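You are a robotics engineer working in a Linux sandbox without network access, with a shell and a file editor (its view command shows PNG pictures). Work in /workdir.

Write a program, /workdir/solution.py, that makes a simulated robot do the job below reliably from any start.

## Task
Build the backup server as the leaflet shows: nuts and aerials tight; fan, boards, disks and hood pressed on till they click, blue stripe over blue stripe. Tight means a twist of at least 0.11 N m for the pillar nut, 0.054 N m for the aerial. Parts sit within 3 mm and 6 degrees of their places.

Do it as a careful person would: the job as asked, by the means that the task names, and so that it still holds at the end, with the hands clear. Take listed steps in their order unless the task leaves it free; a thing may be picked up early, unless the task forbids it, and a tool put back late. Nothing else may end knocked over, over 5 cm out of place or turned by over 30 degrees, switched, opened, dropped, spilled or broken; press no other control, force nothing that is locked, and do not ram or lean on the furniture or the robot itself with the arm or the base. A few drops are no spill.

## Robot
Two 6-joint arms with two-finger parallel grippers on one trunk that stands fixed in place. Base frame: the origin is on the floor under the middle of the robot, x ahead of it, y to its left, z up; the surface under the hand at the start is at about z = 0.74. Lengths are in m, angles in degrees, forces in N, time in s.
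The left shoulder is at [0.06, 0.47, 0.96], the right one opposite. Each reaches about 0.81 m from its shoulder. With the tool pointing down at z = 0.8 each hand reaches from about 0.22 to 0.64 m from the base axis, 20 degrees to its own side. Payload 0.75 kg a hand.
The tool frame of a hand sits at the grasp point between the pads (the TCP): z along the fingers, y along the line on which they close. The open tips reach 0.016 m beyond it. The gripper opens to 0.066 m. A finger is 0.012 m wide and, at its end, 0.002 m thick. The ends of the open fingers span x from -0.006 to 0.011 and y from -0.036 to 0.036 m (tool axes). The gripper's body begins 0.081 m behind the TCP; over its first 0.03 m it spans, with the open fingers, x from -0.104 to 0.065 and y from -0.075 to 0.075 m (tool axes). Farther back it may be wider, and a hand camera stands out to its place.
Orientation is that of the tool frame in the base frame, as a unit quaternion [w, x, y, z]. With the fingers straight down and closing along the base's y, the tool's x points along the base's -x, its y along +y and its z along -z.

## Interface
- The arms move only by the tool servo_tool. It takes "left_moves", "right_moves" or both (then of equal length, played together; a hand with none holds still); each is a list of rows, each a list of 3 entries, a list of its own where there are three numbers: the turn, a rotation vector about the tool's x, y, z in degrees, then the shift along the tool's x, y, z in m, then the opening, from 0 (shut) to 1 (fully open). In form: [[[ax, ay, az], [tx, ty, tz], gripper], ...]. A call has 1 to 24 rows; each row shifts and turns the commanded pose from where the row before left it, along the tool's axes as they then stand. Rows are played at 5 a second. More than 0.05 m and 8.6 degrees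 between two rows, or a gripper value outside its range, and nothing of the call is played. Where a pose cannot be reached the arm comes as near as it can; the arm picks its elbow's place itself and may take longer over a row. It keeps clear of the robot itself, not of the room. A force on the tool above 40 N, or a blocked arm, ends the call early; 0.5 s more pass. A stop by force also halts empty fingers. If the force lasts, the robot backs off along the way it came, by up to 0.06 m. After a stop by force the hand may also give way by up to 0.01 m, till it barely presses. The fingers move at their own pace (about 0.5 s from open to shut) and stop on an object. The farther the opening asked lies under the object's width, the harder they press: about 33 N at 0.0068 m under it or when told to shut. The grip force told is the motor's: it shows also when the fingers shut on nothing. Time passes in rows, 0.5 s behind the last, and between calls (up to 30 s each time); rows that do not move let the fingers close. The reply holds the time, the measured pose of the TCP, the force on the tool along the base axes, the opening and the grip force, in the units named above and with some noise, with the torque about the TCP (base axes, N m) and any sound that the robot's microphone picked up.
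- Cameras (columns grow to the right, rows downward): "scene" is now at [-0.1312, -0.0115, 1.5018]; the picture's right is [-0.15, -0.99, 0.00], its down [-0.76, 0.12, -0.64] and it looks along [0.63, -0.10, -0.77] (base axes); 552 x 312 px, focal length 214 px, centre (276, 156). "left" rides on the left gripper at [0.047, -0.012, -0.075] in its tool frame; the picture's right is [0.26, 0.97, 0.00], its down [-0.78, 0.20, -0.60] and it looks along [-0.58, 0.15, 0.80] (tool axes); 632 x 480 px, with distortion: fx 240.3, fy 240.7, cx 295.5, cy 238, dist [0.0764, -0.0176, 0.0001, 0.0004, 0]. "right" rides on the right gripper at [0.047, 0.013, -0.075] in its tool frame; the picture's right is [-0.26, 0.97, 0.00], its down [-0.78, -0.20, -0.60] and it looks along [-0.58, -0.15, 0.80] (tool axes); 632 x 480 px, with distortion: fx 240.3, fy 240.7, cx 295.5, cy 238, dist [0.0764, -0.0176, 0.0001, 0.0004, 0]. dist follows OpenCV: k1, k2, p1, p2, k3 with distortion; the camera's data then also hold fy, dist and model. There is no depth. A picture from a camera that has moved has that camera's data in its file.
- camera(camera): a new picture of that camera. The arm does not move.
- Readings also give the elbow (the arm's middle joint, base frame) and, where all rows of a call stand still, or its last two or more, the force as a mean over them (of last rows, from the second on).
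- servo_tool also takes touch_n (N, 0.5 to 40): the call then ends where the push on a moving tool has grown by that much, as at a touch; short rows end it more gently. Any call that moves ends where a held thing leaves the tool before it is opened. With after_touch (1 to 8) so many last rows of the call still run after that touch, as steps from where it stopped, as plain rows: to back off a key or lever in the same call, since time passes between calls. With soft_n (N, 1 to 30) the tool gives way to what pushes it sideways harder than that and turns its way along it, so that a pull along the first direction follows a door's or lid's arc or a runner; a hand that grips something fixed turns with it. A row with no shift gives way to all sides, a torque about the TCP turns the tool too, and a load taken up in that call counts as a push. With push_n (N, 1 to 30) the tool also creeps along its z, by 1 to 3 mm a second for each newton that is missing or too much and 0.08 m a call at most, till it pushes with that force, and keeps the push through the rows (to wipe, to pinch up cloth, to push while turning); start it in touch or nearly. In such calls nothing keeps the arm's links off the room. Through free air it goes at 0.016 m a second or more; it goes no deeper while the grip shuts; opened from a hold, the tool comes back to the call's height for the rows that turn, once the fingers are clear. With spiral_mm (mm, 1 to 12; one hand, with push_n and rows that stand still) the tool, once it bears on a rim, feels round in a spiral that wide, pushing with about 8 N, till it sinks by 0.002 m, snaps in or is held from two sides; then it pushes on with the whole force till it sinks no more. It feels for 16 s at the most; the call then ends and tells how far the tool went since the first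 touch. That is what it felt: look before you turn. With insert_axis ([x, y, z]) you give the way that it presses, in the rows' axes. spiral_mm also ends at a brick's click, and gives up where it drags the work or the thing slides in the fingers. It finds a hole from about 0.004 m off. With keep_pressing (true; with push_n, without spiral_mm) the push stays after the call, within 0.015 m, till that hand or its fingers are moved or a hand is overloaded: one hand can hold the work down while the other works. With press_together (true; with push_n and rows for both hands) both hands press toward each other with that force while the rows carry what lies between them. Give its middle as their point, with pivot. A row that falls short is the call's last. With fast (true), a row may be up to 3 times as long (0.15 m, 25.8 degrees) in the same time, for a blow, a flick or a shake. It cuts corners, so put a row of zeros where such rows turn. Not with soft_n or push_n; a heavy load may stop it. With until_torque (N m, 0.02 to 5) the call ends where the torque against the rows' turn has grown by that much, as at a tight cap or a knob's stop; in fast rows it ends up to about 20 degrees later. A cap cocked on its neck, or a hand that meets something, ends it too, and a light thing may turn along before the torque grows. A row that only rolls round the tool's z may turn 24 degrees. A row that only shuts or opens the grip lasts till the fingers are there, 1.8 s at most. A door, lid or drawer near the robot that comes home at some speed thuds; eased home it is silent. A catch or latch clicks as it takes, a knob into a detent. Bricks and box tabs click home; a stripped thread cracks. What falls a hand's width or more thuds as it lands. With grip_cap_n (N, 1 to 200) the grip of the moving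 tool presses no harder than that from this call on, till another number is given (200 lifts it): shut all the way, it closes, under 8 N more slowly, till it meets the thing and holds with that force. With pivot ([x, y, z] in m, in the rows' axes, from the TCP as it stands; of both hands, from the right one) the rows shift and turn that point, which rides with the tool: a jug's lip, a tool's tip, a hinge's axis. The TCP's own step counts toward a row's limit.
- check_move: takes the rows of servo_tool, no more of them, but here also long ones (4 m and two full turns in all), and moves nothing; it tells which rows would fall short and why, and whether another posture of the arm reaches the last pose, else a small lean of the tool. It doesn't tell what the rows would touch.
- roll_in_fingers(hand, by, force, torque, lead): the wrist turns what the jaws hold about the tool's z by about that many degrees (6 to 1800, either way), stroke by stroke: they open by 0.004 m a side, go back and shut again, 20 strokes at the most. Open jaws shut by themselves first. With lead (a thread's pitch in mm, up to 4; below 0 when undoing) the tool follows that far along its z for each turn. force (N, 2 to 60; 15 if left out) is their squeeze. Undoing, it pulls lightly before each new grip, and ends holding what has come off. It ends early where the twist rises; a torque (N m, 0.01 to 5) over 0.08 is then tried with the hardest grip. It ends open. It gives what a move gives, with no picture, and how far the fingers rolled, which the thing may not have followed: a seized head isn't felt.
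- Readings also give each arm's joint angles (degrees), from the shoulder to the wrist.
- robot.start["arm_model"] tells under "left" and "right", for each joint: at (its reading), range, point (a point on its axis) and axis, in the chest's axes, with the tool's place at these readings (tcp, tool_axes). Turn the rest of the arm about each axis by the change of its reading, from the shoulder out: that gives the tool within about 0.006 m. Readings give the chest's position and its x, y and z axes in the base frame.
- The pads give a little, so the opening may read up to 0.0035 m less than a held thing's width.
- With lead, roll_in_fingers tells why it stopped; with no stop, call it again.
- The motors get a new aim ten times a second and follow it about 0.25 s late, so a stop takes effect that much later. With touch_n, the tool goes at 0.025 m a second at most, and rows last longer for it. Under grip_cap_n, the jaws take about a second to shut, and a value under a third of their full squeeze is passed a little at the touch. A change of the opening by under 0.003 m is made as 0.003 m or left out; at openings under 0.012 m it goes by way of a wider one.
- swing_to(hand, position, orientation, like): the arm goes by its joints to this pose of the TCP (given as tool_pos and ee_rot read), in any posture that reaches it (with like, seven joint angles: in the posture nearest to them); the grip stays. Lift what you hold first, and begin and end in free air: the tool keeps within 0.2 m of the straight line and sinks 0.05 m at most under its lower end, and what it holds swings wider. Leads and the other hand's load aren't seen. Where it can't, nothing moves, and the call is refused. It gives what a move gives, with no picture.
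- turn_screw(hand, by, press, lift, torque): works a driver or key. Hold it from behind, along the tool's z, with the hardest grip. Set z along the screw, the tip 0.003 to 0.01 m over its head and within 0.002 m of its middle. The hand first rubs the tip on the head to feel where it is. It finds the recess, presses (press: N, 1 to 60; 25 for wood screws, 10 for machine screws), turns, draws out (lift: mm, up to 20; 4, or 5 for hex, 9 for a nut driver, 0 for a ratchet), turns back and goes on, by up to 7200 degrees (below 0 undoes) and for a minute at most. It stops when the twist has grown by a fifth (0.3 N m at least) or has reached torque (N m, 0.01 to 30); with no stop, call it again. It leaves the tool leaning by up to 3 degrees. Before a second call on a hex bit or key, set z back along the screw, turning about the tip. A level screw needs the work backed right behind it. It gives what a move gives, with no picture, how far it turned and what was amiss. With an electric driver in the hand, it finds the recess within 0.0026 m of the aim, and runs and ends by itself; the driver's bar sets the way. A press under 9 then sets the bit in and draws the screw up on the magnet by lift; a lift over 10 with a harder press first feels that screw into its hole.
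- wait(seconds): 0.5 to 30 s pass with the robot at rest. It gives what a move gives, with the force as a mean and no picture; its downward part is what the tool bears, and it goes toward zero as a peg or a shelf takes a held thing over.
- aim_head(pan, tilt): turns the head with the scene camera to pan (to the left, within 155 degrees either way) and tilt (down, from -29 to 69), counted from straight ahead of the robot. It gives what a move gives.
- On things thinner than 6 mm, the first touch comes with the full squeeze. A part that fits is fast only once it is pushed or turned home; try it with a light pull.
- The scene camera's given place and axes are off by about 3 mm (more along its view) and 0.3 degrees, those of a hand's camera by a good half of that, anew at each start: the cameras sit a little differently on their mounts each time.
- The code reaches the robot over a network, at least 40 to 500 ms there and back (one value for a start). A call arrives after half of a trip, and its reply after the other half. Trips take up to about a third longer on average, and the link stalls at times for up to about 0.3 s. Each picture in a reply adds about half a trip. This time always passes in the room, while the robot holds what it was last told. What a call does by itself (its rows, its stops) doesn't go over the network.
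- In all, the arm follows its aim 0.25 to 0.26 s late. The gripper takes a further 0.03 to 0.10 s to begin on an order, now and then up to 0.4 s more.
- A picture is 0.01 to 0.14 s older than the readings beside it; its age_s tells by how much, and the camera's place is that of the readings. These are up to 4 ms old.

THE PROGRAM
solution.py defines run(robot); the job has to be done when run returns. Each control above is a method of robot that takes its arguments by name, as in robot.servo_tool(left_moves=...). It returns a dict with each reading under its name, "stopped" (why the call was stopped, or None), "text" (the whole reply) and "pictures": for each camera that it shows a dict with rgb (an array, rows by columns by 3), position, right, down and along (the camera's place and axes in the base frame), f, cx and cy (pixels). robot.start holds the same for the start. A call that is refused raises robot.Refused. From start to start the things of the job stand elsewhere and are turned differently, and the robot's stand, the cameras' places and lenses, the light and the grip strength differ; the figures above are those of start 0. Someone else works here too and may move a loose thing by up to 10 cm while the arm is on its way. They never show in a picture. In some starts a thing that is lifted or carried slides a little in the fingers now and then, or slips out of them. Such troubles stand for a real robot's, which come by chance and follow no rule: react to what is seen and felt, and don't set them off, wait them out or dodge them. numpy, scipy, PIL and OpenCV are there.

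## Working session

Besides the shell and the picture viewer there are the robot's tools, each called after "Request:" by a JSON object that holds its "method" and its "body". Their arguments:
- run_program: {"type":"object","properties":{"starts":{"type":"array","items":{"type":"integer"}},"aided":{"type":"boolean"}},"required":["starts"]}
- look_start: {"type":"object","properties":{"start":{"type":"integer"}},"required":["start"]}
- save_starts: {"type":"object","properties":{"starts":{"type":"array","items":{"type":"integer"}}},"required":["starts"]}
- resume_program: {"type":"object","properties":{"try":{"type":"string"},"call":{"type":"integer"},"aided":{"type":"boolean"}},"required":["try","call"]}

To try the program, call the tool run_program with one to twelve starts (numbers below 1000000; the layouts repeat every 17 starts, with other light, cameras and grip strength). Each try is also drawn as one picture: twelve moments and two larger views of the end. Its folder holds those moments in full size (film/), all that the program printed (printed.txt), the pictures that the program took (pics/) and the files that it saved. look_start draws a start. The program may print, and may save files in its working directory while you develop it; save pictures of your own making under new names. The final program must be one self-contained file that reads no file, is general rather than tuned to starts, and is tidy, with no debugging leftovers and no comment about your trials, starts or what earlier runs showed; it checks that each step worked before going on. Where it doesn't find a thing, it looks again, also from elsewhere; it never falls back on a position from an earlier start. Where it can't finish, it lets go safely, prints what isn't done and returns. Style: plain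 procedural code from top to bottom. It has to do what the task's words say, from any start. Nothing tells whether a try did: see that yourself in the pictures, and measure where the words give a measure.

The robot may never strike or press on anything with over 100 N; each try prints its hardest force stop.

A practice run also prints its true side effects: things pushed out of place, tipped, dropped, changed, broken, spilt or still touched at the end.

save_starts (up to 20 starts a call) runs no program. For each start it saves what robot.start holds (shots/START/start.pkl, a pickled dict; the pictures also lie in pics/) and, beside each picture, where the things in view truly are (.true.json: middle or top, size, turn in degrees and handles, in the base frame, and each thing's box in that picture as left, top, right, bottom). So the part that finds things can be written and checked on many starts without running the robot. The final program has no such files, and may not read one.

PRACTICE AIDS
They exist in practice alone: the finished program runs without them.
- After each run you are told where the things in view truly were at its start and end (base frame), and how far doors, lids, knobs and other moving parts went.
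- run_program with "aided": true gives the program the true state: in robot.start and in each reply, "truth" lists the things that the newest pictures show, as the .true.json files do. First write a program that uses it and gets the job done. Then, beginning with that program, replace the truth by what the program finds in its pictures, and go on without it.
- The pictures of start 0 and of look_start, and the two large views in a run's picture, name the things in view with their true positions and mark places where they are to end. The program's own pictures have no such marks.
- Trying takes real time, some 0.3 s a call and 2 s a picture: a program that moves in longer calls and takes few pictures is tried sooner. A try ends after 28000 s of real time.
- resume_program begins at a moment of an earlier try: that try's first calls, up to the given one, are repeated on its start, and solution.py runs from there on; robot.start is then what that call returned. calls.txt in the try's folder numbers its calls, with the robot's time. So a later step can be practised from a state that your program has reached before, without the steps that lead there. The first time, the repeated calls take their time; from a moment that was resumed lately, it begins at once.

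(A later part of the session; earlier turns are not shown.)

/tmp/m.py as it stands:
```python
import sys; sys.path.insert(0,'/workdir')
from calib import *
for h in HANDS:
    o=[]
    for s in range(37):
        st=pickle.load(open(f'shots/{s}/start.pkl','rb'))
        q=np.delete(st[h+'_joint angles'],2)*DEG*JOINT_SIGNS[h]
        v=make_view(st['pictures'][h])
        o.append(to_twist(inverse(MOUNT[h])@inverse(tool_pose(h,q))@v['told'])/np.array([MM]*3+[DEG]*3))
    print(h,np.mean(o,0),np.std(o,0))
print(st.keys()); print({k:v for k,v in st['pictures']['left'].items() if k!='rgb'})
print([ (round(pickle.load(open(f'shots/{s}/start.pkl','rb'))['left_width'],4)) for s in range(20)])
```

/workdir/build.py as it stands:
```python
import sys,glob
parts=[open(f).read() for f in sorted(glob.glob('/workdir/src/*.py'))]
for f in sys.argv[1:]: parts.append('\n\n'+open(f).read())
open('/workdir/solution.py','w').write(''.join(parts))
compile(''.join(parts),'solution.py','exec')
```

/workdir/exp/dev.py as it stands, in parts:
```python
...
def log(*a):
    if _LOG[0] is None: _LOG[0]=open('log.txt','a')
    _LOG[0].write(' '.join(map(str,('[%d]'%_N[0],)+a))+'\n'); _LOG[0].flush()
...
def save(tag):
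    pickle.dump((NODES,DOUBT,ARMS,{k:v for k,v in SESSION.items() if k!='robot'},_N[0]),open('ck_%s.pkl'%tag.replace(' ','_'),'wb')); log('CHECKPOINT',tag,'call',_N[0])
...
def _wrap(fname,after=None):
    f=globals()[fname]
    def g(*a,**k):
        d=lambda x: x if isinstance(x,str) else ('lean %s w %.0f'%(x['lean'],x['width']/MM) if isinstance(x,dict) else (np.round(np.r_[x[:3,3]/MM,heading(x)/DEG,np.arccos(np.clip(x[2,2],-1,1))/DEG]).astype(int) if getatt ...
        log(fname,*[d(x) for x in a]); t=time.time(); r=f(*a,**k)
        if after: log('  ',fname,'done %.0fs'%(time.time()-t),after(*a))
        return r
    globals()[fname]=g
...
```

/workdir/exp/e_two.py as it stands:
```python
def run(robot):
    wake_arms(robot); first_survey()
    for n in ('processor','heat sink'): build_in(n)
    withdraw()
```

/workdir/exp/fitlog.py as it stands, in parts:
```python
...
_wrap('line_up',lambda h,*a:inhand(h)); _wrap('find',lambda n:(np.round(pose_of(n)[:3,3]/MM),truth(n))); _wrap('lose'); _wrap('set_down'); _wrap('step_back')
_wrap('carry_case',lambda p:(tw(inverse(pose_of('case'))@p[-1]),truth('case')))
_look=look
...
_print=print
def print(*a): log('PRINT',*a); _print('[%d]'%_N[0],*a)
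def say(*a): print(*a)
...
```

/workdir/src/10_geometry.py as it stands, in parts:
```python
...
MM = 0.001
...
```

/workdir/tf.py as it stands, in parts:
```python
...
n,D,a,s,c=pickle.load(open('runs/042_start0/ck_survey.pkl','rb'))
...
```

```bash
cd /workdir && cat src/65_ways.py src/70_fitting.py src/80_job.py
```

```text
# ---------------------------------------------------------------- bringing things to where they are needed

def hop(name, fitting, room=None):
    """Takes a part and, unless that grip serves to fit it, sets it down where a better one is to be had."""
    stance, hand, grip, target = next_hop(name, fitting, room)
    if held_by(hand) != name:
        pick(hand, name, stance, grip)
        rise(hand, 0.03)
        look(hand)
    if target is not None:
        put(hand, target)


def set_down(name):
    hop(name, fitting_costs(name), room_map([name]))


def askew(hand):
    """True if the held part has slid so far between the pads that it needs a new grip."""
    name, grip = held_by(hand), ARMS[hand]["grip"]
    off = to_twist(inverse(grip["pads"]) @ grip["pose"] @ NODES[name]["pose"] @ grip["pads"])
    shifts, turns = (2.5 * MM, 4 * DEG) if kind_of(name) in RODS else (6 * MM, 10 * DEG)
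    return name != "hood" and kind_of(name) not in EDGE_ON and (abs(off[0]) > shifts or abs(off[4]) > turns)


def fetch(name):
    """Takes a part in a grip that serves to fit it. Gives the hand."""
    for hand in HANDS:
        if held_by(hand) not in (None, name):
            set_down(held_by(hand))
    for _ in range(7):
        hop(name, fitting_costs(name))
        hand = holder_of(name)
        if hand and askew(hand):
            set_down(name)
        elif hand:
            return hand
    raise Trouble("the " + name + " does not come to hand")


def clear_way(path):
    """Moves the parts that lie in the way of the case."""
    beside, now = room_beside(path), room_beside(path[:1])
    held = [name for name in map(held_by, HANDS) if name and name != "hood" and kind_of(name) not in EDGE_ON]
    for name in held + sorted(movable_parts(), key=lambda name: kind_of(name) in RODS):
        gap, start = (footprint_room(name, pose_of(name), room) for room in (beside, now))
        if name in held or gap < min(0.012, start - 0.002):
            hop(name, fitting_costs_at(path[-1], name), np.minimum(beside - 0.008, room_map([name])))


def bring_case(names, stay_toll=-SLIDE_TOLL):
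    """Draws the case to where these parts can be fitted."""
    for _ in range(5):
        path = plan_case_path(names, stay_toll)
        if len(path) > 1:
            clear_way(path)
        while path is not None and len(path) > 1:
            path = draw_case(path)
        if path is not None:
            return
        stay_toll = -SLIDE_TOLL
    raise Trouble("the case does not come along")


# ---------------------------------------------------------------- fitting a held part

# How far over its seat a part first meets what guides it (mm), the parts that click home, and the twists that are tight.
ENTRIES = {"processor": 3, "heat sink": 11, "nut": 7, "fan": 3.6, "wireless card": 7.1, "memory": 7.1, "disk": 17.1,
           "hood": 12.6, "aerial": 6.8}
CLICKING = ("fan", "wireless card", "memory", "disk", "hood")
TIGHT = {"nut": 0.11, "aerial": 0.054}
STROKE = 155 * DEG


def choose_seat(hand, name):
    """Of the turns with which the held part fits its seat, the easiest for this hand, in the frame of what takes it."""
    base, seat = SEATS[name]
    seats = seat @ seat_turns(name)
    costs = grip_costs(name, pose_of(base) @ seats, [grip is ARMS[hand]["grip"] for grip in GRIPS[kind_of(name)]])
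    costs = costs[:, HANDS.index(hand)].min(1)
    if kind_of(name) in RODS:
        costs += 0.3 * readings_for(hand, pose_of(base) @ seats @ ARMS[hand]["grip"]["pose"])[:, 5]
    return seats[costs.argmin()]


def off_seat(name, seat):
    """The twist from a part's seat to the part."""
    return to_twist(inverse(seat) @ between(SEATS[name][0], name))


def over(hand, seat, height):
    """The joint readings at which the held part is this high over its seat."""
    return holding(hand, pose_of(SEATS[held_by(hand)][0]) @ seat @ shift(z=height))


def line_up(hand, seat, height):
    """Holds the part this high over its seat, going by pictures that show both."""
    base = SEATS[held_by(hand)][0]
    travel(hand, raised(hand, over(hand, seat, height), 0.03))
    loosen(root_of(base), creep(0.5, 0.3))
    look(hand, base)
    move(hand, [over(hand, seat, height + 3 * MM)], 6 * MM)
    look(hand, base)
    settle(hand, over(hand, seat, height), 1.0 * MM)


def side_view(hand):
    """The joint readings at which the other hand's camera best sees the held part from the side, or None."""
    name, watcher = held_by(hand), other(hand)
    points = apply(pose_of(name), balls_of(name)[:, :3])
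    points = points[points[:, 2] < points[:, 2].min() + 0.035]
    eyes = np.array([frame(p=points.mean(0)) @ bearing @ spin(Y, dip * DEG) @ shift(z=-distance) @ twirl @ spin(X, -20 * DEG)
                     for bearing in spins(18) for dip in (118, 130) for distance in (0.2, 0.25, 0.3) for twirl in spins(8)])
    tools = eyes @ inverse(MOUNTS[watcher])
    joints, balls = readings_for(watcher, tools), hand_balls(FULL_WIDTH)
    holder = apply(pose_of(hand), hand_balls(ARMS[hand]["width"])[:, :3])
    aside = (tools[:, 1, 3] - pose_of(hand)[1, 3]) * np.sign(SHOULDERS[watcher][1])
    best, most = None, 0
    for i in np.flatnonzero((joint_room(joints) > 6 * DEG) & (aside > 0.05) & (tools[:, 2, 2] < -0.25)):
        gap = norm(apply(tools[i], balls[::3, None, :3]) - holder[::3]).min()
        if gap > 0.06 and clearance(tools[i], balls, [watcher]) > 0.02:
            eye = inverse(eyes[i])
            seen = apply(eye, points)
            bodies = [(shape, eye @ pose) for shape, pose in bodies_before(watcher, name)]
            clear = (cast(seen / seen[:, 2:], bodies, eye[:3, 2])[0] > seen[:, 2]).mean()
            worth = clear * (0.4 + abs(eyes[i, :3, 2] @ pose_of(hand)[:3, 1])) * (2 - tools[i, 2, 2]) / norm(seen.mean(0))
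            best, most = (joints[i], worth) if worth > most else (best, most)
    return best


def watch(hand):
    """Learns from the other hand's camera how the held part stands to its seat."""
    name, watcher, joints = held_by(hand), other(hand), side_view(hand)
    if joints is not None:
        set_width(watcher, FULL_WIDTH)
        travel(watcher, joints)
        loosen("case", creep(1, 0.5))
        view = look(watcher, SEATS[name][0])
        notice(view, name, slip(hand, 3, 6))
        park(watcher)


def push_down(hand, seat, height, force, rows=3):
    """Brings the held part to this height over its seat, pushing straight down with this force. Gives where it got to."""
    glide(hand, over(hand, seat, height), rows, force)
    return off_seat(held_by(hand), seat)


def follow_down(hand, seat):
    """Lets a part that has found its guide slide down it. True if it comes near its seat."""
    name = held_by(hand)
    for force in (3, 3, 3, 5, 8):
        height = off_seat(name, seat)[2]
        if height > 2.5 * MM:
            push_down(hand, seat, max(height - 5 * MM, 0), force)
    return off_seat(name, seat)[2] < 3.8 * MM or clicked()


def enter(hand, seat):
    """Touches the part down lightly, each time a little elsewhere, till it goes in. Gives the seat as it was felt."""
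    name = held_by(hand)
    kind, entry, correction = kind_of(name), ENTRIES[kind_of(name)] * MM, np.zeros(6)
    line_up(hand, seat, entry + 3 * MM)
    SESSION["heard"] = ""
    for attempt in range(12):
        if attempt % 4 == 2 and (kind in EDGE_ON + ("hood",) or attempt > 4):
            watch(hand)
        elif attempt % 4 == 2:
            loosen("case", creep(1, 0.5))
            look(hand, SEATS[name][0])
        aim = seat @ shift(*turn(Z, 2.4 * attempt) @ X * (0.2 * MM * attempt * (attempt % 4 != 2)))
        off = push_down(hand, aim @ from_twist(correction), entry - 3 * MM, 0, 5) + correction
        felt = aim @ shift(*off[:2])
        if kind in RODS and off[2] < entry + (0.2 * attempt - 1.3) * MM:
            return felt
        if kind not in RODS and off[2] < entry - 1.3 * MM and follow_down(hand, felt):
            return felt
        correction -= 0.4 * np.clip(off, -3 * MM, 3 * MM) * (1, 1, 0, 0, 0, 0)
        glide(hand, over(hand, seat, entry + 2 * MM), 4)
    raise Trouble("the " + name + " does not go in")


def clicked():
    return "snap" in SESSION["heard"] or "click" in SESSION["heard"]


def press_home(hand, seat, felt):
    """Pushes the held part home and lets it go."""
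    name = held_by(hand)
    base, clicks = SEATS[name][0], kind_of(name) in CLICKING
    for force in (9, 14, 19, 24, 29, 33) if clicks else (5,):
        if not clicked():
            height = push_down(hand, felt, 0, force)[2]
    if not clicked() and height > 2.5 * MM:
        raise Trouble("the " + name + " does not go down")
    let_go(hand, base)
    note(name, base, seat, spread(0.3, 0.3))
    rise(hand, 0.03)
    view = look(hand, base)
    if clicks and not clicked():
        raise Trouble("the " + name + " has not clicked")
    if not clicks and notice(view, name, spread(1.5, 2)) and norm(off_seat(name, seat) * LEVERS) > 4 * MM:
        attach(name, None)
        raise Trouble("the " + name + " is off its seat")
    note(name, base, seat, spread(0.3, 0.3))


def twist_on(hand):
    """The torque against a roll to the right, as the motors tell it."""
    return -ARMS[hand]["torque"] @ pose_of(hand)[:3, 2]


def steady_twist(hand):
    """The mean twist over some small further steps."""
    twists = []
    for _ in range(4):
        roll(hand, ARMS[hand]["aim"][5] + 3 * DEG)
        twists.append(twist_on(hand))
    return np.mean(twists)


def take_again(hand, name):
    """Opens the hand, turns it back and closes it on a rod that stands on its stud. Gives the wrist's own friction."""
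    grip = ARMS[hand]["grip"]
    roll(hand, -STROKE, grip["opening"])
    friction = -twist_on(hand)
    loosen(root_of(name), creep(1, 1))
    look(hand, SEATS[name][0])
    goals = readings_for(hand, pose_of(name) @ spins(72) @ grip["pose"] @ shift(-0.7 * MM))
    settle(hand, goals[np.abs(goals[:, 5] + STROKE).argmin()], 1.0 * MM)
    close_on(hand, name, grip)
    return friction


def screw_home(hand, seat):
    """Turns the held rod down its thread, stroke by stroke, till the pads slip on it with a twist that is tight."""
    name = held_by(hand)
    base, tight = SEATS[name][0], TIGHT[kind_of(name)]
    roll(hand, STROKE)
    relax(hand)
    note(name, base, seat @ shift(z=1.5 * MM), spread(0.1, 0.1))
    frictions, twists = [0.06], []
    for _ in range(14):
        frictions.append(take_again(hand, name))
        for end in (-0.35, 0.3, 0.92):
            roll(hand, end * STROKE)
            if twist_on(hand) - np.mean(frictions) > 0.5 * tight + 0.025:
                twists.append(steady_twist(hand) - np.mean(frictions))
            if sum(twist > tight + 0.01 for twist in twists) > 1 or sum(twist > 0.8 * tight + 0.01 for twist in twists) > 3:
                relax(hand)
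                set_width(hand, ARMS[hand]["grip"]["opening"])
                note(name, base, seat, spread(0.1, 0.1))
                rise(hand, 0.04)
                return
    raise Trouble("the " + name + " does not get tight")


def take_in_place(name):
    """Grips a part that is on its seat but not yet fast. Gives the hand."""
    poses = stances(name)[0]
    costs = grip_costs(name, poses, [grip["fits"] for grip in GRIPS[kind_of(name)]])
    if not np.isfinite(costs.min()):
        raise Trouble("the " + name + " is out of reach")
    stance, h, g = np.unravel_index(costs.argmin(), costs.shape)
    pick(HANDS[h], name, poses[stance], GRIPS[kind_of(name)][g])
    return HANDS[h]


def fit(name):
    if in_place(name):
        hand = take_in_place(name)
        seat = felt = between(SEATS[name][0], name)
    else:
        hand = fetch(name)
        seat = choose_seat(hand, name)
        felt = enter(hand, seat)
    if kind_of(name) in RODS:
        screw_home(hand, seat)
    else:
        press_home(hand, seat, felt)


# ---------------------------------------------------------------- the job

def step_back():
    """After a step has gone wrong: frees the hands of what is fixed and lifts them clear."""
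    for hand in HANDS:
        if held_by(hand) == "case":
            release_case(hand)
        if not held_by(hand) and ARMS[hand]["opening"] == 0:
            set_width(hand, ARMS[hand]["width"] + 0.01)
        if clearance(pose_of(hand), moving_balls(hand), [hand]) < 0.015:
            rise(hand, 0.04)


def build_in(name):
    """Fits one part, trying anew when something goes wrong. True if it is home."""
    names = list(SEATS)[list(SEATS).index(name):]
    setbacks = 0
    for attempt in range(10):
        try:
            if attempt:
                step_back()
            for lost in sorted(SESSION["astray"]):
                find(lost)
            if setbacks % 3 == 2:
                bring_case([name] + names, 3)
            elif not in_place(name) and (name == "processor" or work_costs(pose_of("case")[None], [name])[0] > 2.5):
                bring_case(names)
            fit(name)
            return True
        except (Trouble, SESSION["robot"].Refused) as trouble:
            print("Setback with the " + name + ":", trouble)
            setbacks += not SESSION["astray"]
    return False


def lower_and_open(hand):
    """Lets go of a part where it is, as low as it will go."""
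    for _ in range(30):
        if clearance(pose_of(hand), moving_balls(hand), [hand]) > 6 * MM:
            glide(hand, raised(hand, ARMS[hand]["joints"], -8 * MM), 2)
    let_go(hand, None)
    rise(hand, 0.05)


def withdraw():
    """Leaves the hands empty and clear of the work."""
    for hand in HANDS:
        for step in (step_back, lambda: held_by(hand) and set_down(held_by(hand)),
                     lambda: held_by(hand) and lower_and_open(hand), lambda: park(hand)):
            try:
                step()
            except (Trouble, SESSION["robot"].Refused) as trouble:
                print("Setback in withdrawing:", trouble)


def run(robot):
    wake_arms(robot)
    undone = list(SEATS)
    try:
        first_survey()
        for name in SEATS:
            if build_in(name):
                undone.remove(name)
            elif not in_place(name):
                break
    except (Trouble, robot.Refused) as trouble:
        print("Cannot begin:", trouble)
    withdraw()
    print("Not done: " + ", ".join(undone) if undone else "The server is built.")
```

```bash
cd /workdir && cat src/47_search.py; cat mock.py; cat lg.sh; cat m.py
```

```text
# ---------------------------------------------------------------- searching the table

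CELL = 3 * MM
CELLS = np.stack(np.meshgrid(np.arange(0.14, 0.72, CELL), np.arange(-0.45, 0.60, CELL), indexing="ij"), -1)
LYING = {"nut": at(-20, 0, 4.46) @ spin(Y, 82.3 * DEG), "aerial": at(-40, 0, 7.1) @ spin(Y, 91.8 * DEG)}
# The colour that gives a thing away, the height at which it shows (mm), and the turns that its patch leaves open.
SIGNS = {"case": ("board", 10, (0, 180)), "hood": ("hood", 86, (0, 180)), "card holder": ("wood", 14, (0, 180)),
         "peg holder": ("wood", 14, (0, 180)), "fan": ("red", 10, (0, 22, 45, 67)), "nut": ("brass", 8, (0, 180)),
         "heat sink": ("fins", 20, (0, 22, 45, 67, 90, 112, 135, 157)), "processor": ("board", 2, (0,)),
         "aerial": ("black", 8, (0, 180))}


def rests_of(name):
    """The ways in which a thing may rest on the table."""
    return ([LYING[kind_of(name)]] if kind_of(name) in LYING else []) + [np.eye(4)]


def tint(rgb):
    """Redness, blueness and brightness, as logarithms against the table's colour."""
    level = np.log((np.asarray(rgb, np.float32) + 8) / (np.array(LOOKS["table"][0], np.float32) + 8))
    return np.stack([level[..., 0] - level[..., 1], level[..., 2] - level[..., 1], level[..., 1]], -1)


def likeness(view, look):
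    """How much each pixel looks like this material, from 0 to 1."""
    if "tint" not in view:
        view["tint"] = tint(view["image"] / view["gain"].astype(np.float32))
    aim = tint(LOOKS["table" if look == "fins" else look][0])
    colour, strength = view["tint"][..., :2], norm(aim[:2])
    if strength < 0.2:
        off = (view["tint"] - aim) / (0.07 + 0.1 * strength, 0.07 + 0.1 * strength, {"table": 0.5, "hood": 0.3}.get(look, 0.7))
    else:
        along, across = colour @ aim[:2] / strength, colour @ (aim[1], -aim[0]) / strength
        off = np.dstack([np.log(np.maximum(along, 1e-3) / strength) / (0.45 if look == "wood" else 0.75),
                         np.arctan2(across, along) / 0.25, (view["tint"][..., 2] - aim[2]) / 0.8])
    like = np.exp(-0.5 * (np.square(np.square(off))).sum(-1)).astype(np.float32)
    if look == "fins":
        grey = np.log(view["rgb"].mean(-1, dtype=np.float32) + 20)
        stripes = cv2.medianBlur(cv2.blur(np.abs(grey - cv2.medianBlur(grey, 5)), (3, 3)), 5)
        like = cv2.blur(like, (5, 5)) * np.clip(stripes / 0.04 - 0.5, 0, 1)
    return like


def camera_of(view):
    node = NODES[view["hand"]]
    return tool_pose(view["hand"], view["joints"] + node["offsets"]) @ NODES[view["hand"] + " camera"]["pose"]


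def table_map(views, look, height):
    """For each cell of the table, the best likeness that any view shows at this height over it."""
    points = np.dstack([CELLS, np.full(CELLS.shape[:2], TABLE_Z + height)])
    best = np.zeros(CELLS.shape[:2], np.float32)
    for view in views:
        seen = apply(inverse(camera_of(view)), points)
        pixels = project(view, seen)
        best = np.maximum(best, sample(likeness(view, look), pixels) * (in_picture(view, pixels) & (seen[..., 2] > 0.05)))
    return best


def stencil(shape, rest, look):
    """The thing from above: positive where it has this look, negative on a band round that patch."""
    size = int(np.abs(apply(rest, [shape["low"], shape["high"]])).max() * 1.5 / CELL + 7)
    inside = np.zeros((2 * size + 1, 2 * size + 1), np.uint8)
    for solid in [solid for solid in shape["solids"] if solid["look"] == look or solid["seen"] == 1]:
        outline = apply(rest, solid_corners(solid))[:, 1::-1] / CELL + size
        cv2.fillConvexPoly(inside, cv2.convexHull(np.round(outline * 16).astype(np.int32)), int(solid["look"] == look), shift=4)
    outer = cv2.fillConvexPoly(inside.copy(), cv2.convexHull(cv2.findNonZero(inside)), 1)
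    band = cv2.dilate(outer, np.ones((11, 11))) - cv2.dilate(outer, np.ones((3, 3)))
    return (inside / inside.sum() - band / band.sum()).astype(np.float32)


def likely_places(name, views, rest, count):
    """The poses on the table at which the views show the most of the thing's colour."""
    look, height, turns = SIGNS[kind_of(name)]
    found = table_map(views, look, height * MM)
    for other in THINGS:
        if other in NODES and other != name and not rides_on(other, "peg holder") and pose_of(other)[2, 3] < TABLE_Z + 0.05:
            local = apply(inverse(pose_of(other)), np.dstack([CELLS, np.full(found.shape, pose_of(other)[2, 3])]))
            if SIGNS.get(kind_of(other), ("",))[0] == look or kind_of(other) in ("hood", "disk"):
                found[((local > shape_of(other)["low"] - CELL) & (local < shape_of(other)["high"] + CELL)).all(-1)] = 0
    kernel = stencil(shape_of(name), rest, look)
    yaws = np.arange(0, 360 if name == "case" else 180, 5 if len(turns) < 3 else 30)
    middle = (len(kernel) // 2,) * 2
    scores = np.array([cv2.filter2D(found, -1, cv2.warpAffine(kernel, cv2.getRotationMatrix2D(middle, float(yaw), 1), kernel.shape),
                                    borderType=cv2.BORDER_CONSTANT) for yaw in yaws])
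    best, places = scores.max(0), []
    while len(places) < count and best.max() > 0.15:
        cell = np.unravel_index(best.argmax(), best.shape)
        places.append([flat(*CELLS[cell], (yaws[scores[:, cell[0], cell[1]].argmax()] + extra) * DEG) for extra in turns])
        best[norm(CELLS - CELLS[cell]) < 0.025] = 0
    return places


def best_first(views, name):
    worth = [shown(view, name) for view in views]
    return [views[i] for i in np.argsort(worth)[::-1] if worth[i] > 0.05 * max(worth)]


def support(view, name):
    """The share of a thing's edges that the view shows at their places."""
    eye = inverse(pose_of(recall(view)["hand"] + " camera"))
    pose = eye @ pose_of(name)
    edges = visible_edges(view, shape_of(name), pose, bodies_in(view), eye[:3, 2])
    if len(edges["points"]) < 8:
        return 0.25
    find_edges(view, edges, pose, 4)
    return edge_misfit(view, edges, pose, 2.5)[1].mean()


def stored_in(holder):
    return [part for part in STORES if STORES[part][0] == holder and part not in SESSION["taken"]]


def lay(name, place, rest, shifts, turns):
    """Notes a thing as resting on the table; a holder is noted with its parts."""
    rolls = kind_of(name) in RODS and rest[2, 2] < 0.9
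    note(name, None, place @ rest,
         spread_about(inverse(rest), (shifts, shifts, 7 if rolls else 0.2), (0.1, 15 if rolls else 0.1, turns)))
    for part in stored_in(name):
        note(part, name, STORES[part][1], spread((0.5, 0.5, 0.2), 1.0))


def on_top(name, place, rest):
    """The place, lifted till the thing lies on what is there."""
    lifted = frame(p=np.outer(np.arange(0, 0.11, 2 * MM), Z)) @ place
    return lifted[(clearance(lifted @ rest, balls_of(name), [name], table=False) > -1.5 * MM).argmax()]


def trial_places(name, views, rest):
    """Fits a thing at its likely places. Gives each one that a view bears out, with its score."""
    trials, turns = [], 3 if name in LARGE else 9
    for places in likely_places(name, views, rest, 3):
        if name not in LARGE:
            tops = [on_top(name, place, rest) for place in places]
            places = [top for top in tops if top[2, 3] > TABLE_Z + 4 * MM] + places
        lay(name, places[0], rest, 4, turns)
        for view in best_first(views, name)[:1 if name in LARGE else 2]:
            for place in places:
                lay(name, place, rest, 4, turns)
                fit = fit_thing(recall(view), name)
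                if fit is not None and fit["share"] > 0.3:
                    NODES[name]["pose"] = pose_of(view["hand"] + " camera") @ fit["pose"]
                    shares = [fit["share"]] + [support(view, part) for part in stored_in(name)]
                    trials.append((np.mean(shares) * (1 - 5 / len(fit["edges"]["points"])), place, rest, turns))
        if trials and max(trial[0] for trial in trials) > 0.62:
            break
    return trials


def search(name, views, rests):
    """Looks for a thing anywhere on the table, resting in one of these ways, and notes it. False if no view shows it."""
    before = {key: dict(node) for key, node in NODES.items()}
    trials = [trial for rest in rests for trial in trial_places(name, views, rest) if trial[0] > 0.36]
    if not trials:
        NODES.clear()
        NODES.update(before)
        return False
    place, rest, turns = max(trials, key=lambda trial: trial[0])[1:]
    lay(name, place, rest, 4, turns)
    for view in best_first(views, name):
        notice(recall(view), name)
    return True


def ground(name):
    """Takes in that a loose part touches what lies under it."""
    drops = np.arange(6, -12, -0.25) * MM
    clear = clearance(frame(p=np.outer(drops, Z)) @ pose_of(name), balls_of(name), [name]) > 0
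    if clear[0] and not clear[-1]:
        level = frame(pose_of(name)[:3, :3].T)
        insist(None, name, above(pose_of(name), drops[clear.argmin()]), spread_about(level, (50, 50, 0.4), 90))


def think_again(views):
    """Goes through the views once more from the present estimate, which is now near enough for every fit."""
    DOUBT[:] = 0
    for hand in HANDS:
        loosen(hand, WOBBLE)
        loosen(hand + " camera", MOUNT_DOUBT)
        loosen(hand + " joints", 0.15 * OFFSETS_DOUBT)
    calibrate(views)
    found = [name for name in THINGS if name in NODES and NODES[name]["parent"] is None]
    for name in found:
        rest = rests_of(name)[0]
        lay(name, pose_of(name) @ inverse(rest), rest, 4, 3)
    for name in found:
        for view in best_first(views, name):
            notice(recall(view), name)
        if kind_of(name) in RODS:
            ground(name)


def covered(name, margin, pose=None):
    """The cells of the table that lie under a thing or within this margin of it."""
    shape, pose = shape_of(name), pose_of(name) if pose is None else pose
    corners = apply(pose, shape["low"] + (shape["high"] - shape["low"]) * np.array(list(np.ndindex(2, 2, 2))))
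    cells = np.zeros(CELLS.shape[:2], np.uint8)
    cv2.fillConvexPoly(cells, cv2.convexHull(np.round((corners[:, :2] - CELLS[0, 0])[:, ::-1] / CELL).astype(np.int32)), 1)
    return cv2.distanceTransform(1 - cells, cv2.DIST_L2, 5) * CELL <= margin


def map_the_table(views):
    """Notes for each cell how far it is from the table's edges and from things that are no part of the job."""
    bare = table_map(views, "table", 0) > 0.3
    under = np.any([covered(name, 0) for name in THINGS], axis=0)
    rows, columns = np.flatnonzero(under.any(1)), np.flatnonzero(under.any(0))
    SESSION["far"] = CELLS[rows[-1], 0, 0] + 0.01
    bare |= np.any([covered(name, 0.045 if name == "hood" else 0.02) for name in THINGS], axis=0)
    near = np.flatnonzero(bare[:, columns[0]:columns[-1]].mean(1) > 0.75)[0]
    bare[:near] = bare[rows[-1] + 4:] = bare[:, :max(columns[0] - 3, 0)] = False
    bare = cv2.medianBlur(bare.astype(np.uint8), 5)
    SESSION["bare"] = cv2.distanceTransform(np.pad(bare, 1), cv2.DIST_L2, 5)[1:-1, 1:-1] * CELL


def camera_at(x, y, z, tip, swivel):
    """A hand's camera that looks down, tipped forward and swivelled by so many degrees."""
    return frame(turn(Z, swivel * DEG) @ turn(Y, -tip * DEG) @ np.array([[0, 1, 0], [1, 0, 0], [0, 0, -1]]), (x, y, z))


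LOOKOUTS = ({"left": ((0.30, 0.13, 1.09, 22, 0), (0.31, 0.10, 1.12, 48, -10), (0.33, 0.33, 1.12, 50, 5), (0.29, 0.32, 1.13, 28, 0)),
             "right": ((0.30, -0.13, 1.09, 20, 0), (0.28, -0.06, 1.12, 38, 10), (0.34, -0.14, 1.12, 52, 0))},
            {"left": ((0.42, 0.19, 1.08, 38, -30), (0.47, 0.32, 1.08, 34, 0), (0.29, 0.05, 1.08, 24, -20), (0.38, 0.46, 1.10, 25, 0)),
             "right": ((0.42, -0.19, 1.08, 38, 30), (0.47, -0.33, 1.08, 32, 10), (0.30, -0.30, 1.08, 15, 0))})


def views_from(lookouts):
    views = []
    for hand in HANDS:
        if held_by(hand) != "hood":
            park(other(hand))
            for lookout in lookouts[hand]:
                travel(hand, joints_for(hand, camera_at(*lookout) @ inverse(MOUNTS[hand])))
                views.append(take_view(hand))
            park(hand)
    return views


def first_survey():
    """Finds all that the job needs, and maps the table."""
    views = []
    for lookouts in LOOKOUTS:
        views += views_from(lookouts)
        calibrate(views)
        missing = [name for name in LARGE + ("fan", "heat sink", "nut 1", "nut 2")
                   if name not in NODES and not search(name, views, rests_of(name)[:1])]
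        if not missing:
            think_again(views)
            map_the_table(views)
        back_to_now()
        if not missing:
            return
    raise Trouble("not found: " + ", ".join(missing))


def still_near(name, views):
    """Looks for a thing within a few centimetres of where it was."""
    face = face_of(name)
    return any([notice(recall(view), face, creep(shifts, shifts / 2), name)
                for view, shifts in zip(best_first(views, face), (8, 2, 2))])


def find_again(name, views):
    """Notes where the views show a thing that has gone astray. False if they do not."""
    if name in NODES and (name in LARGE or NODES[name]["parent"] in THINGS) and still_near(name, views):
        return True
    if face_of(name) != name:
        seat = SEATS["hood"][1]
        if not search("hood", views, [seat]):
            return False
        note("case", None, pose_of("hood") @ inverse(seat), creep(2, 1))
        note("hood", "case", seat, spread(0.2, 0.1))
        return True
    if kind_of(name) not in SIGNS or not search(name, views, rests_of(name)):
        return name in NODES and still_near(name, views)
    SESSION["taken"].add(name)
    if kind_of(name) in RODS:
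        ground(name)
    return True


def find(name):
    """Looks all over the table for a thing that has gone astray."""
    was, views = pose_of(name)[:3, 3] if name in NODES else np.zeros(3), []
    for lookouts in LOOKOUTS:
        views += views_from(lookouts)
        found = find_again(name, views)
        back_to_now()
        if found:
            SESSION["astray"].remove(name)
            if norm(pose_of(name)[:3, 3] - was) < 5 * MM:
                SESSION["dim"].add(name)
            return
    raise Trouble("the " + name + " is nowhere to be seen")
exec(open('/workdir/dev.py').read())
for _f in sorted(glob.glob('/workdir/src/[4-9]*.py')): exec(compile(open(_f).read(),_f,'exec'))
import time, copy
exec(open('t_plan.py').read().split("def picture")[1].split("def simulate")[0].join(["def picture",""]))
GRIP0={k:[g['cost'] for g in v] for k,v in GRIPS.items()}
ST={}
def lead(h,j,w): return np.zeros(6)
def yielding(h,j,w): ST['force']=-w[2]; return np.zeros(6)
def hold_still(h): pass
def ctx():
    import inspect
    return '/'.join(f.function for f in inspect.stack()[2:7][::-1] if f.function not in('send','move','glide','g'))
def play(hand,rows,aim):
    ST['calls']+=(len(rows)+23)//24; ST['rows']+=len(rows); a=ARMS[hand]; T=tool_pose(hand,a['aim']); P=[]
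    for r in rows: T=T@from_twist(np.r_[r[1],np.array(r[0])*DEG]); P.append(T)
    Q=joints_for(hand,np.array(P)); Q[:,5]=np.clip(Q[:,5],-3.2,3.2); room=joint_room(Q).min()
    if room<-3*DEG: ST['warn'].append('limit %.0f j%d %s %s'%(room/DEG,np.minimum(Q-JOINT_LOW,JOINT_HIGH-Q).min(0).argmin()+1,ST['name'],ctx()))
    if a['opening']>0: a['width']=a['opening']*FULL_WIDTH
    c=ctx(); free=any(w in c for w in('travel','park'))
    gap=clearance(true_poses(hand,Q),moving_balls(hand) if free else hand_balls(a['width']),[hand]+([ST.get('pick')] if a['opening']==0 and not held_by(hand) else []))
    if gap.min()<-1.5*MM and not(free and gap[0]<0): ST['warn'].append('gap %.1f %s %s'%(gap.min()/MM,ST['name'],c))
    a['aim']=aim; a['joints']=aim.copy(); stand_at(hand,a['joints'])
    if ST.pop('force',0)>13: SESSION['heard']='snap'
def close_on(h,n,g): ST['pick']=n; ARMS[h]['width']=g['width']-1.2*MM; set_width(h,0); ST['grips']+=1
def look(h,*n): ST['calls']+=1; ST['looks']+=1
def look_round(*a): pass
def notice(*a,**k): return None
def twist_on(h): return 0.06*np.sign(ARMS[h]['joints'][5]+2.6) if ST['grips']<8 else 0.25*np.sign(ARMS[h]['joints'][5]+2.6)*(ARMS[h]['opening']==0)
def first_survey(): pass
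def wake_arms(r): pass
def print(*a,**k): ST['out'].append('{'+' '.join(map(str,a))+'}')
_pick,_put,_slide,_fit,_enter=pick,put,draw_case,fit,enter
def pick(h,n,s,g):
    ST['out'].append('%s:%s%d%s'%(n[:4],h[0],g['lean'],'@%d'%(g['pads'][0,3]*1000) if n=='case' else '')); _pick(h,n,s,g)
def put(h,T): ST['ex'].append((held_by(h),T,(255,0,255))); ST['out'].append('v'); _put(h,T)
def draw_case(p):
    r=_slide(p); T=pose_of('case'); ST['ex'].append(('case',T,(0,160,0))); ST['out'].append('->%.2f,%.2f,%d'%(*T[:2,3],heading(T)/DEG)); return r
def fit(n): ST['name']=n; _fit(n)
def enter(h,s):
    ST['grips']=0; r=_enter(h,s)
    if WATCH and kind_of(held_by(h)) in EDGE_ON+('hood',):
        glide(h,over(h,s,(ENTRIES[kind_of(held_by(h))]+3)*MM),3); ST['out'].append('W' if side_view(h) is not None else 'NOWATCH'); watch(h)
    return r
WATCH=os.environ.get('WATCH')
class R: Refused=KeyboardInterrupt
def loadw(s):
    n,d,S=pickle.load(open(f'/tmp/world{s}.pkl','rb')); NODES.clear(); NODES.update(n); DOUBT[:]=d; SESSION.update(S,robot=R,heard='',astray=set(),dim=set(),taken=set())
    for k,v in GRIPS.items():
        for g,c in zip(v,GRIP0[k]): g['cost']=c
    for h in HANDS:
        q=joints_for(h,frame(DOWN,(0.28,SHOULDERS[h][1],1.04))); ARMS[h]=dict(opening=1.0,load=0.0,slack=np.zeros((2,6)),drift=np.zeros(6),joints=q,aim=q,width=0.066); stand_at(h,q)
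def simulate(s):
    loadw(s); base=pickle.dumps(NODES); ST.update(calls=0,rows=0,looks=0,warn=[],out=[],ex=[],name='',grips=0); t0=time.time()
    run(R)
    sys.stdout.write('%d %s | calls %d rows %d est %.0fs cpu %.0f\n'%(s,' '.join(ST['out']).replace('wire:l0 memo:l0 memo:l0 disk:l0 disk:l0','cards').replace('{The server is built.}','OK'),ST['calls'],ST['rows'],ST['calls']*0.8+ST['rows']*0.2,time.time()-t0))
    for w in list(dict.fromkeys(ST['warn']))[:6]: sys.stdout.write('      '+w+'\n')
    sys.stdout.flush(); NODES.clear(); NODES.update(pickle.loads(base)); return picture(ST['ex'],str(s))
if __name__=='__main__':
    for s in map(int,sys.argv[1:]): cv2.imwrite(f'/tmp/plan{s}.png',simulate(s))
#!/bin/bash
# lg.sh RUN from to [all]
f=$(ls -d runs/$1*)/log.txt
if [ -z "$4" ]; then
awk -F'[][]' -v a=$2 -v b=$3 '$2>=a && $2<=b' $f | grep -v "see .* True share 0.[5-9].*surprise [0-2]" | grep -v "let_go\|next_hop\|plan_case_path \.\|step_back\|  roll " | sed 's/  */ /g; s/array(//g' | cut -c1-150
else awk -F'[][]' -v a=$2 -v b=$3 '$2>=a && $2<=b' $f | sed 's/  */ /g; s/array(//g' | cut -c1-150; fi
import sys,cv2,glob
from mont import mont
# usage: m.py run cols scale n[:x0,y0,x1,y1] ...   (n = call number; prefix r for raw picture)
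run,cols,sc=sys.argv[1],int(sys.argv[2]),float(sys.argv[3]); ims=[]; box=None
run=glob.glob('runs/'+run+'*')[0]
def raw(n):
    P=sorted(glob.glob(run+'/pics/*.png'),key=lambda f:int(f.split('/')[-1].split('_')[0])); C=[int(l.split()[0].strip(':.')) for l in open(run+'/calls.txt') if 'camera' in l]
    return P[len(P)-len(C)+C.index(n)]
for a in sys.argv[4:]:
    n,*b=a.split(':')
    if b: box=[int(v) for v in b[0].split(',')] if b[0] else None
    if n[0]=='r':
        im=cv2.resize(cv2.imread(raw(int(n[1:]))),None,fx=2,fy=2,interpolation=cv2.INTER_CUBIC)
    else: im=cv2.imread(run+'/see_%04d.jpg'%int(n))
    if box: im=im[2*box[1]:2*box[3],2*box[0]:2*box[2]]
    im=cv2.resize(im,None,fx=sc/2,fy=sc/2,interpolation=cv2.INTER_AREA if sc<2 else cv2.INTER_CUBIC); cv2.putText(im,n,(5,20),0,0.6,(0,255,255),2); ims.append(im)
mont(ims,'v/a.png',cols)
```

View /workdir/start0/pics/000_scene.png

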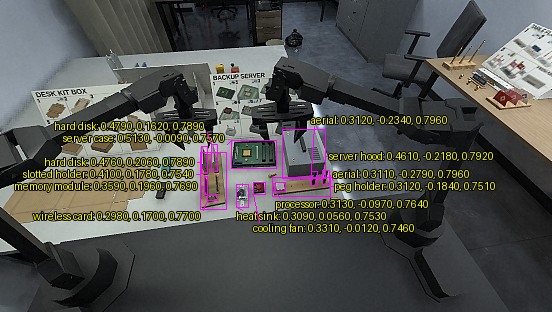

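```bash
cd /workdir && python3 - <<'E'
s=open('exp/fitlog.py').read()
s=s.replace("_wrap('carry_case',","_wrap('draw_case',")
s=s.replace("def print(*a): log('PRINT',*a); _print('[%d]'%_N[0],*a)",
"""_SET=[0]; MAXSET=[8]
def print(*a):
    log('PRINT',*a); _print('[%d]'%_N[0],*a)
    if str(a[0]).startswith('Setback'):
        _SET[0]+=1; save('setback%d'%_SET[0])
        if _SET[0]>=MAXSET[0]: raise RuntimeError('too many setbacks')""")
open('exp/fitlog.py','w').write(s)
s=open('exp/dev.py').read()
s=s.replace("('lean %s w %.0f'%(x['lean'],x['width']/MM)","('lean %s w %.0f at %s'%(x['lean'],x['width']/MM,np.round(x['pads'][:3,3]/MM))")
open('exp/dev.py','w').write(s)
E
python3 build.py exp/dev.py exp/fitlog.py exp/e_two.py; cat allmock.sh; time python3 mock.py 1
```

```text
export OMP_NUM_THREADS=1 OPENBLAS_NUM_THREADS=1
(python3 mock.py 23 0 1 2 3 4 5 7 8 > /tmp/a.txt 2>&1 &  python3 mock.py 9 10 11 12 13 14 15 16 > /tmp/b.txt 2>&1; wait; cat /tmp/a.txt /tmp/b.txt); python3 -c "
from mont import mont
mont([f'/tmp/plan{s}.png' for s in (0,1,2,3,4,5,23,7,8,9,10,11,12,13,14,15,16)],'v/a.png',4,0.9)"
1 heat:l0 v fan:l0 v case:r32@77 ->0.39,0.05,-112 proc:l-16 heat:l0 nut :r-38 v nut :l0 nut :r-82 v nut :r-44 v nut :l0 fan:l0 cards hood:r16 case:l0@0 ->0.39,0.03,147 aeri:r0 aeri:r0 OK | calls 703 rows 4052 est 1373s cpu 53
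real	0m53.726s
user	1m17.476s
sys	0m0.716s
```

Request:
{"method": "run_program", "body": {"starts": [1,2,3,5], "aided": true}}

```text
start 1: the program ran to its end; ended at 480 s after 243 calls; force stops 0; side effects: none; picture: runs/045_start1/film.png
truly, at the start (base frame, m): server case middle [0.557, -0.016, 0.757], turned -83.0 degrees; processor middle [0.338, -0.078, 0.764], turned -98.0 degrees; heat sink middle [0.387, 0.008, 0.753], turned -95.0 degrees; pillar nut middle [0.323, -0.147, 0.761], turned 60.0 degrees; pillar nut middle [0.353, -0.249, 0.747], turned -175.0 degrees; cooling fan middle [0.372, 0.125, 0.746], turned -19.0 degrees; memory module middle [0.462, 0.257, 0.769], turned -95.0 degrees; memory module middle [0.458, 0.213, 0.769], turned -95.0 degrees; wireless card middle [0.397, 0.241, 0.77], turned -95.0 degrees; hard disk middle [0.578, 0.247, 0.789], turned -95.0 degrees; hard disk middle [0.575, 0.203, 0.789], turned -95.0 degrees; server hood middle [0.524, -0.247, 0.792], turned 2.0 degrees; aerial middle [0.319, -0.214, 0.796], turned -98.0 degrees; aerial middle [0.312, -0.258, 0.796], turned -98.0 degrees; peg holder middle [0.326, -0.164, 0.751], turned -98.0 degrees; slotted holder middle [0.509, 0.231, 0.754], turned -95.0 degrees
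truly, at the end (base frame, m): server case middle [0.35, 0.066, 0.757], turned 87.0 degrees; heat sink middle [0.348, 0.033, 0.775], turned 87.0 degrees; pillar nut middle [0.323, -0.147, 0.761], turned 60.0 degrees; pillar nut middle [0.353, -0.249, 0.747], turned -175.0 degrees; cooling fan middle [0.318, 0.234, 0.746], turned 180.0 degrees; memory module middle [0.462, 0.257, 0.769], turned -95.0 degrees; memory module middle [0.458, 0.213, 0.769], turned -95.0 degrees; wireless card middle [0.397, 0.241, 0.77], turned -95.0 degrees; hard disk middle [0.578, 0.247, 0.789], turned -95.0 degrees; hard disk middle [0.575, 0.203, 0.789], turned -95.0 degrees; server hood middle [0.524, -0.247, 0.792], turned 2.0 degrees; aerial middle [0.319, -0.214, 0.796], turned -98.0 degrees; aerial middle [0.312, -0.258, 0.796], turned -98.0 degrees; brown pizza box left front ear middle [0.378, 0.531, 0.741], turned to -0.0 degrees (shut 90.0, open 0.0); webcam middle [0.425, 0.375, 0.749], turned -6.0 degrees; brown pizza box left side middle [0.378, 0.638, 0.741], turned to -0.0 degrees (shut 90.0, open 0.0)
truly, parts that move: brown pizza box left front ear turns from 90 (shut) to 0 (open) degrees: -0 at the start, -0 to -0 on the way, -0 at the end; brown pizza box left side turns from 90 (shut) to 0 (open) degrees: -0 at the start, -0 to -0 on the way, -0 at the end; brown pizza box inner wall turns from 90 (shut) to 0 (open) degrees: -0 at the start, -0 to -0 on the way, -0 at the end; brown pizza box wall top turns from 90 (shut) to 0 (open) degrees: -0 at the start, -0 to -0 on the way, -0 at the end
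[23] Setback with the processor: the heat sink is not where it was
[197] Setback with the heat sink: the heat sink is not where it was

start 2: the program ran to its end; ended at 298 s after 166 calls; force stops 0; side effects: none; picture: runs/045_start2/film.png
truly, at the start (base frame, m): server case middle [0.599, 0.05, 0.757], turned 0.0 degrees; processor middle [0.357, -0.026, 0.764], turned -88.0 degrees; heat sink middle [0.442, 0.122, 0.753], turned -6.0 degrees; pillar nut middle [0.567, 0.16, 0.747], turned 75.0 degrees; pillar nut middle [0.338, 0.152, 0.747], turned -118.0 degrees; cooling fan middle [0.365, 0.057, 0.746], turned 8.0 degrees; memory module middle [0.487, 0.291, 0.769], turned -84.0 degrees; memory module middle [0.492, 0.247, 0.769], turned -84.0 degrees; wireless card middle [0.427, 0.263, 0.77], turned -84.0 degrees; hard disk middle [0.604, 0.302, 0.789], turned -84.0 degrees; hard disk middle [0.608, 0.258, 0.789], turned -84.0 degrees; server hood middle [0.569, -0.158, 0.792], turned -23.0 degrees; aerial middle [0.361, -0.163, 0.796], turned -88.0 degrees; aerial middle [0.363, -0.208, 0.796], turned -88.0 degrees; peg holder middle [0.36, -0.113, 0.751], turned -88.0 degrees; slotted holder middle [0.539, 0.274, 0.754], turned -84.0 degrees
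truly, at the end (base frame, m): server case middle [0.457, 0.089, 0.757], turned 28.0 degrees; heat sink middle [0.428, 0.074, 0.775], turned -152.0 degrees; cooling fan middle [0.37, 0.508, 0.746], turned 0.0 degrees; wireless card middle [0.427, 0.263, 0.77], turned -84.0 degrees; hard disk middle [0.604, 0.302, 0.789], turned -84.0 degrees; hard disk middle [0.608, 0.258, 0.789], turned -84.0 degrees; server hood middle [0.569, -0.158, 0.792], turned -23.0 degrees; aerial middle [0.361, -0.163, 0.796], turned -88.0 degrees; aerial middle [0.363, -0.208, 0.796], turned -88.0 degrees; brown pizza box left front ear middle [0.428, 0.581, 0.741], turned to -0.0 degrees (shut 90.0, open 0.0); webcam middle [0.475, 0.425, 0.749], turned -6.0 degrees; brown pizza box inner wall middle [0.535, 0.524, 0.741], turned to -0.0 degrees (shut 90.0, open 0.0); brown pizza box left side middle [0.428, 0.688, 0.741], turned to -0.0 degrees (shut 90.0, open 0.0); brown pizza box wall top middle [0.535, 0.552, 0.741], turned to -0.0 degrees (shut 90.0, open 0.0); brown pizza box front wall middle [0.535, 0.581, 0.741], turned to -0.0 degrees (shut 90.0, open 0.0); slotted holder middle [0.539, 0.274, 0.754], turned -84.0 degrees
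truly, parts that move: brown pizza box left front ear turns from 90 (shut) to 0 (open) degrees: -0 at the start, -0 to -0 on the way, -0 at the end; brown pizza box inner wall turns from 90 (shut) to 0 (open) degrees: -0 at the start, -0 to -0 on the way, -0 at the end; brown pizza box left side turns from 90 (shut) to 0 (open) degrees: -0 at the start, -0 to -0 on the way, -0 at the end; brown pizza box wall top turns from 90 (shut) to 0 (open) degrees: -0 at the start, -0 to -0 on the way, -0 at the end; brown pizza box front wall turns from 90 (shut) to 0 (open) degrees: -0 at the start, -0 to -0 on the way, -0 at the end

start 3: the program ran to its end; ended at 393 s after 203 calls; force stops 0; side effects: none; picture: runs/045_start3/film.png
truly, at the start (base frame, m): server case middle [0.547, 0.045, 0.757], turned -92.0 degrees; processor middle [0.318, -0.053, 0.764], turned -82.0 degrees; heat sink middle [0.342, 0.106, 0.753], turned -90.0 degrees; pillar nut middle [0.394, 0.161, 0.747], turned -158.0 degrees; pillar nut middle [0.382, -0.191, 0.747], turned 4.0 degrees; cooling fan middle [0.413, -0.054, 0.746], turned -97.0 degrees; memory module middle [0.431, 0.277, 0.769], turned -95.0 degrees; memory module middle [0.427, 0.233, 0.769], turned -95.0 degrees; wireless card middle [0.366, 0.261, 0.77], turned -95.0 degrees; hard disk middle [0.547, 0.266, 0.789], turned -95.0 degrees; hard disk middle [0.543, 0.223, 0.789], turned -95.0 degrees; server hood middle [0.544, -0.185, 0.792], turned -5.0 degrees; aerial middle [0.338, -0.189, 0.796], turned -82.0 degrees; aerial middle [0.344, -0.234, 0.796], turned -82.0 degrees; peg holder middle [0.331, -0.14, 0.751], turned -82.0 degrees; slotted holder middle [0.478, 0.251, 0.754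], turned -95.0 degrees
truly, at the end (base frame, m): server case middle [0.348, 0.089, 0.757], turned 94.0 degrees; heat sink middle [0.351, 0.055, 0.775], turned -86.0 degrees; pillar nut middle [0.382, -0.191, 0.747], turned 4.0 degrees; cooling fan middle [0.413, -0.054, 0.746], turned -97.0 degrees; memory module middle [0.431, 0.277, 0.769], turned -95.0 degrees; memory module middle [0.427, 0.233, 0.769], turned -95.0 degrees; wireless card middle [0.366, 0.261, 0.77], turned -95.0 degrees; hard disk middle [0.547, 0.266, 0.789], turned -95.0 degrees; hard disk middle [0.543, 0.223, 0.789], turned -95.0 degrees; server hood middle [0.544, -0.185, 0.792], turned -5.0 degrees; aerial middle [0.338, -0.189, 0.796], turned -82.0 degrees; aerial middle [0.344, -0.234, 0.796], turned -82.0 degrees; webcam middle [0.425, 0.425, 0.749], turned -6.0 degrees; brown pizza box left front ear middle [0.378, 0.581, 0.741], turned to -0.0 degrees (shut 90.0, open 0.0); brown pizza box inner wall middle [0.485, 0.524, 0.741], turned to -0.0 degrees (shut 90.0, open 0.0); brown pizza box wall top middle [0.485, 0.552, 0.741], turned to -0.0 degrees (shut 90.0, open 0.0)
truly, parts that move: brown pizza box left front ear turns from 90 (shut) to 0 (open) degrees: -0 at the start, -0 to -0 on the way, -0 at the end; brown pizza box inner wall turns from 90 (shut) to 0 (open) degrees: -0 at the start, -0 to -0 on the way, -0 at the end; brown pizza box wall top turns from 90 (shut) to 0 (open) degrees: -0 at the start, -0 to -0 on the way, -0 at the end
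[160] Setback with the heat sink: the heat sink is not where it was

start 5: the program ran to its end; ended at 617 s after 259 calls; force stops 0; side effects: none; picture: runs/045_start5/film.png
truly, at the start (base frame, m): server case middle [0.603, -0.029, 0.757], turned -95.0 degrees; processor middle [0.416, -0.109, 0.764], turned -96.0 degrees; heat sink middle [0.6, 0.295, 0.753], turned 91.0 degrees; pillar nut middle [0.335, -0.102, 0.747], turned 130.0 degrees; pillar nut middle [0.358, -0.289, 0.753], turned 172.0 degrees; cooling fan middle [0.406, 0.032, 0.746], turned -148.0 degrees; memory module middle [0.417, 0.21, 0.769], turned -90.0 degrees; memory module middle [0.417, 0.166, 0.769], turned -90.0 degrees; wireless card middle [0.354, 0.188, 0.77], turned -90.0 degrees; hard disk middle [0.534, 0.209, 0.789], turned -90.0 degrees; hard disk middle [0.534, 0.165, 0.789], turned -90.0 degrees; server hood middle [0.568, -0.236, 0.792], turned -7.0 degrees; aerial middle [0.402, -0.245, 0.796], turned -96.0 degrees; aerial middle [0.398, -0.29, 0.796], turned -96.0 degrees; peg holder middle [0.407, -0.195, 0.751], turned -96.0 degrees; slotted holder middle [0.467, 0.188, 0.754], turned -90.0 degrees
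truly, at the end (base frame, m): server case middle [0.419, 0.026, 0.757], turned -3.0 degrees; heat sink middle [0.385, 0.028, 0.775], turned -3.0 degrees; pillar nut middle [0.335, -0.102, 0.747], turned 130.0 degrees; pillar nut middle [0.358, -0.289, 0.753], turned 171.0 degrees; cooling fan middle [0.389, 0.304, 0.746], turned 180.0 degrees; memory module middle [0.417, 0.21, 0.769], turned -90.0 degrees; wireless card middle [0.354, 0.188, 0.77], turned -90.0 degrees; hard disk middle [0.534, 0.209, 0.789], turned -90.0 degrees; hard disk middle [0.534, 0.165, 0.789], turned -90.0 degrees; server hood middle [0.568, -0.236, 0.792], turned -7.0 degrees; aerial middle [0.402, -0.245, 0.796], turned -96.0 degrees; aerial middle [0.398, -0.29, 0.796], turned -96.0 degrees; brown pizza box left front ear middle [0.428, 0.531, 0.741], turned to -0.0 degrees (shut 90.0, open 0.0); webcam middle [0.475, 0.375, 0.749], turned -6.0 degrees; brown pizza box left side middle [0.428, 0.638, 0.741], turned to -0.0 degrees (shut 90.0, open 0.0); brown pizza box inner wall middle [0.535, 0.474, 0.741], turned to -0.0 degrees (shut 90.0, open 0.0)
truly, parts that move: brown pizza box left front ear turns from 90 (shut) to 0 (open) degrees: -0 at the start, -0 to -0 on the way, -0 at the end; brown pizza box left side turns from 90 (shut) to 0 (open) degrees: -0 at the start, -0 to -0 on the way, -0 at the end; brown pizza box inner wall turns from 90 (shut) to 0 (open) degrees: -0 at the start, -0 to -0 on the way, -0 at the end; brown pizza box wall top turns from 90 (shut) to 0 (open) degrees: -0 at the start, -0 to -0 on the way, -0 at the end
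[79] Setback with the processor: the case is not where it was
[103] Setback with the processor: the case is not where it was
[125] Setback with the processor: the case is not where it was
[149] Setback with the processor: the case is not where it was
```

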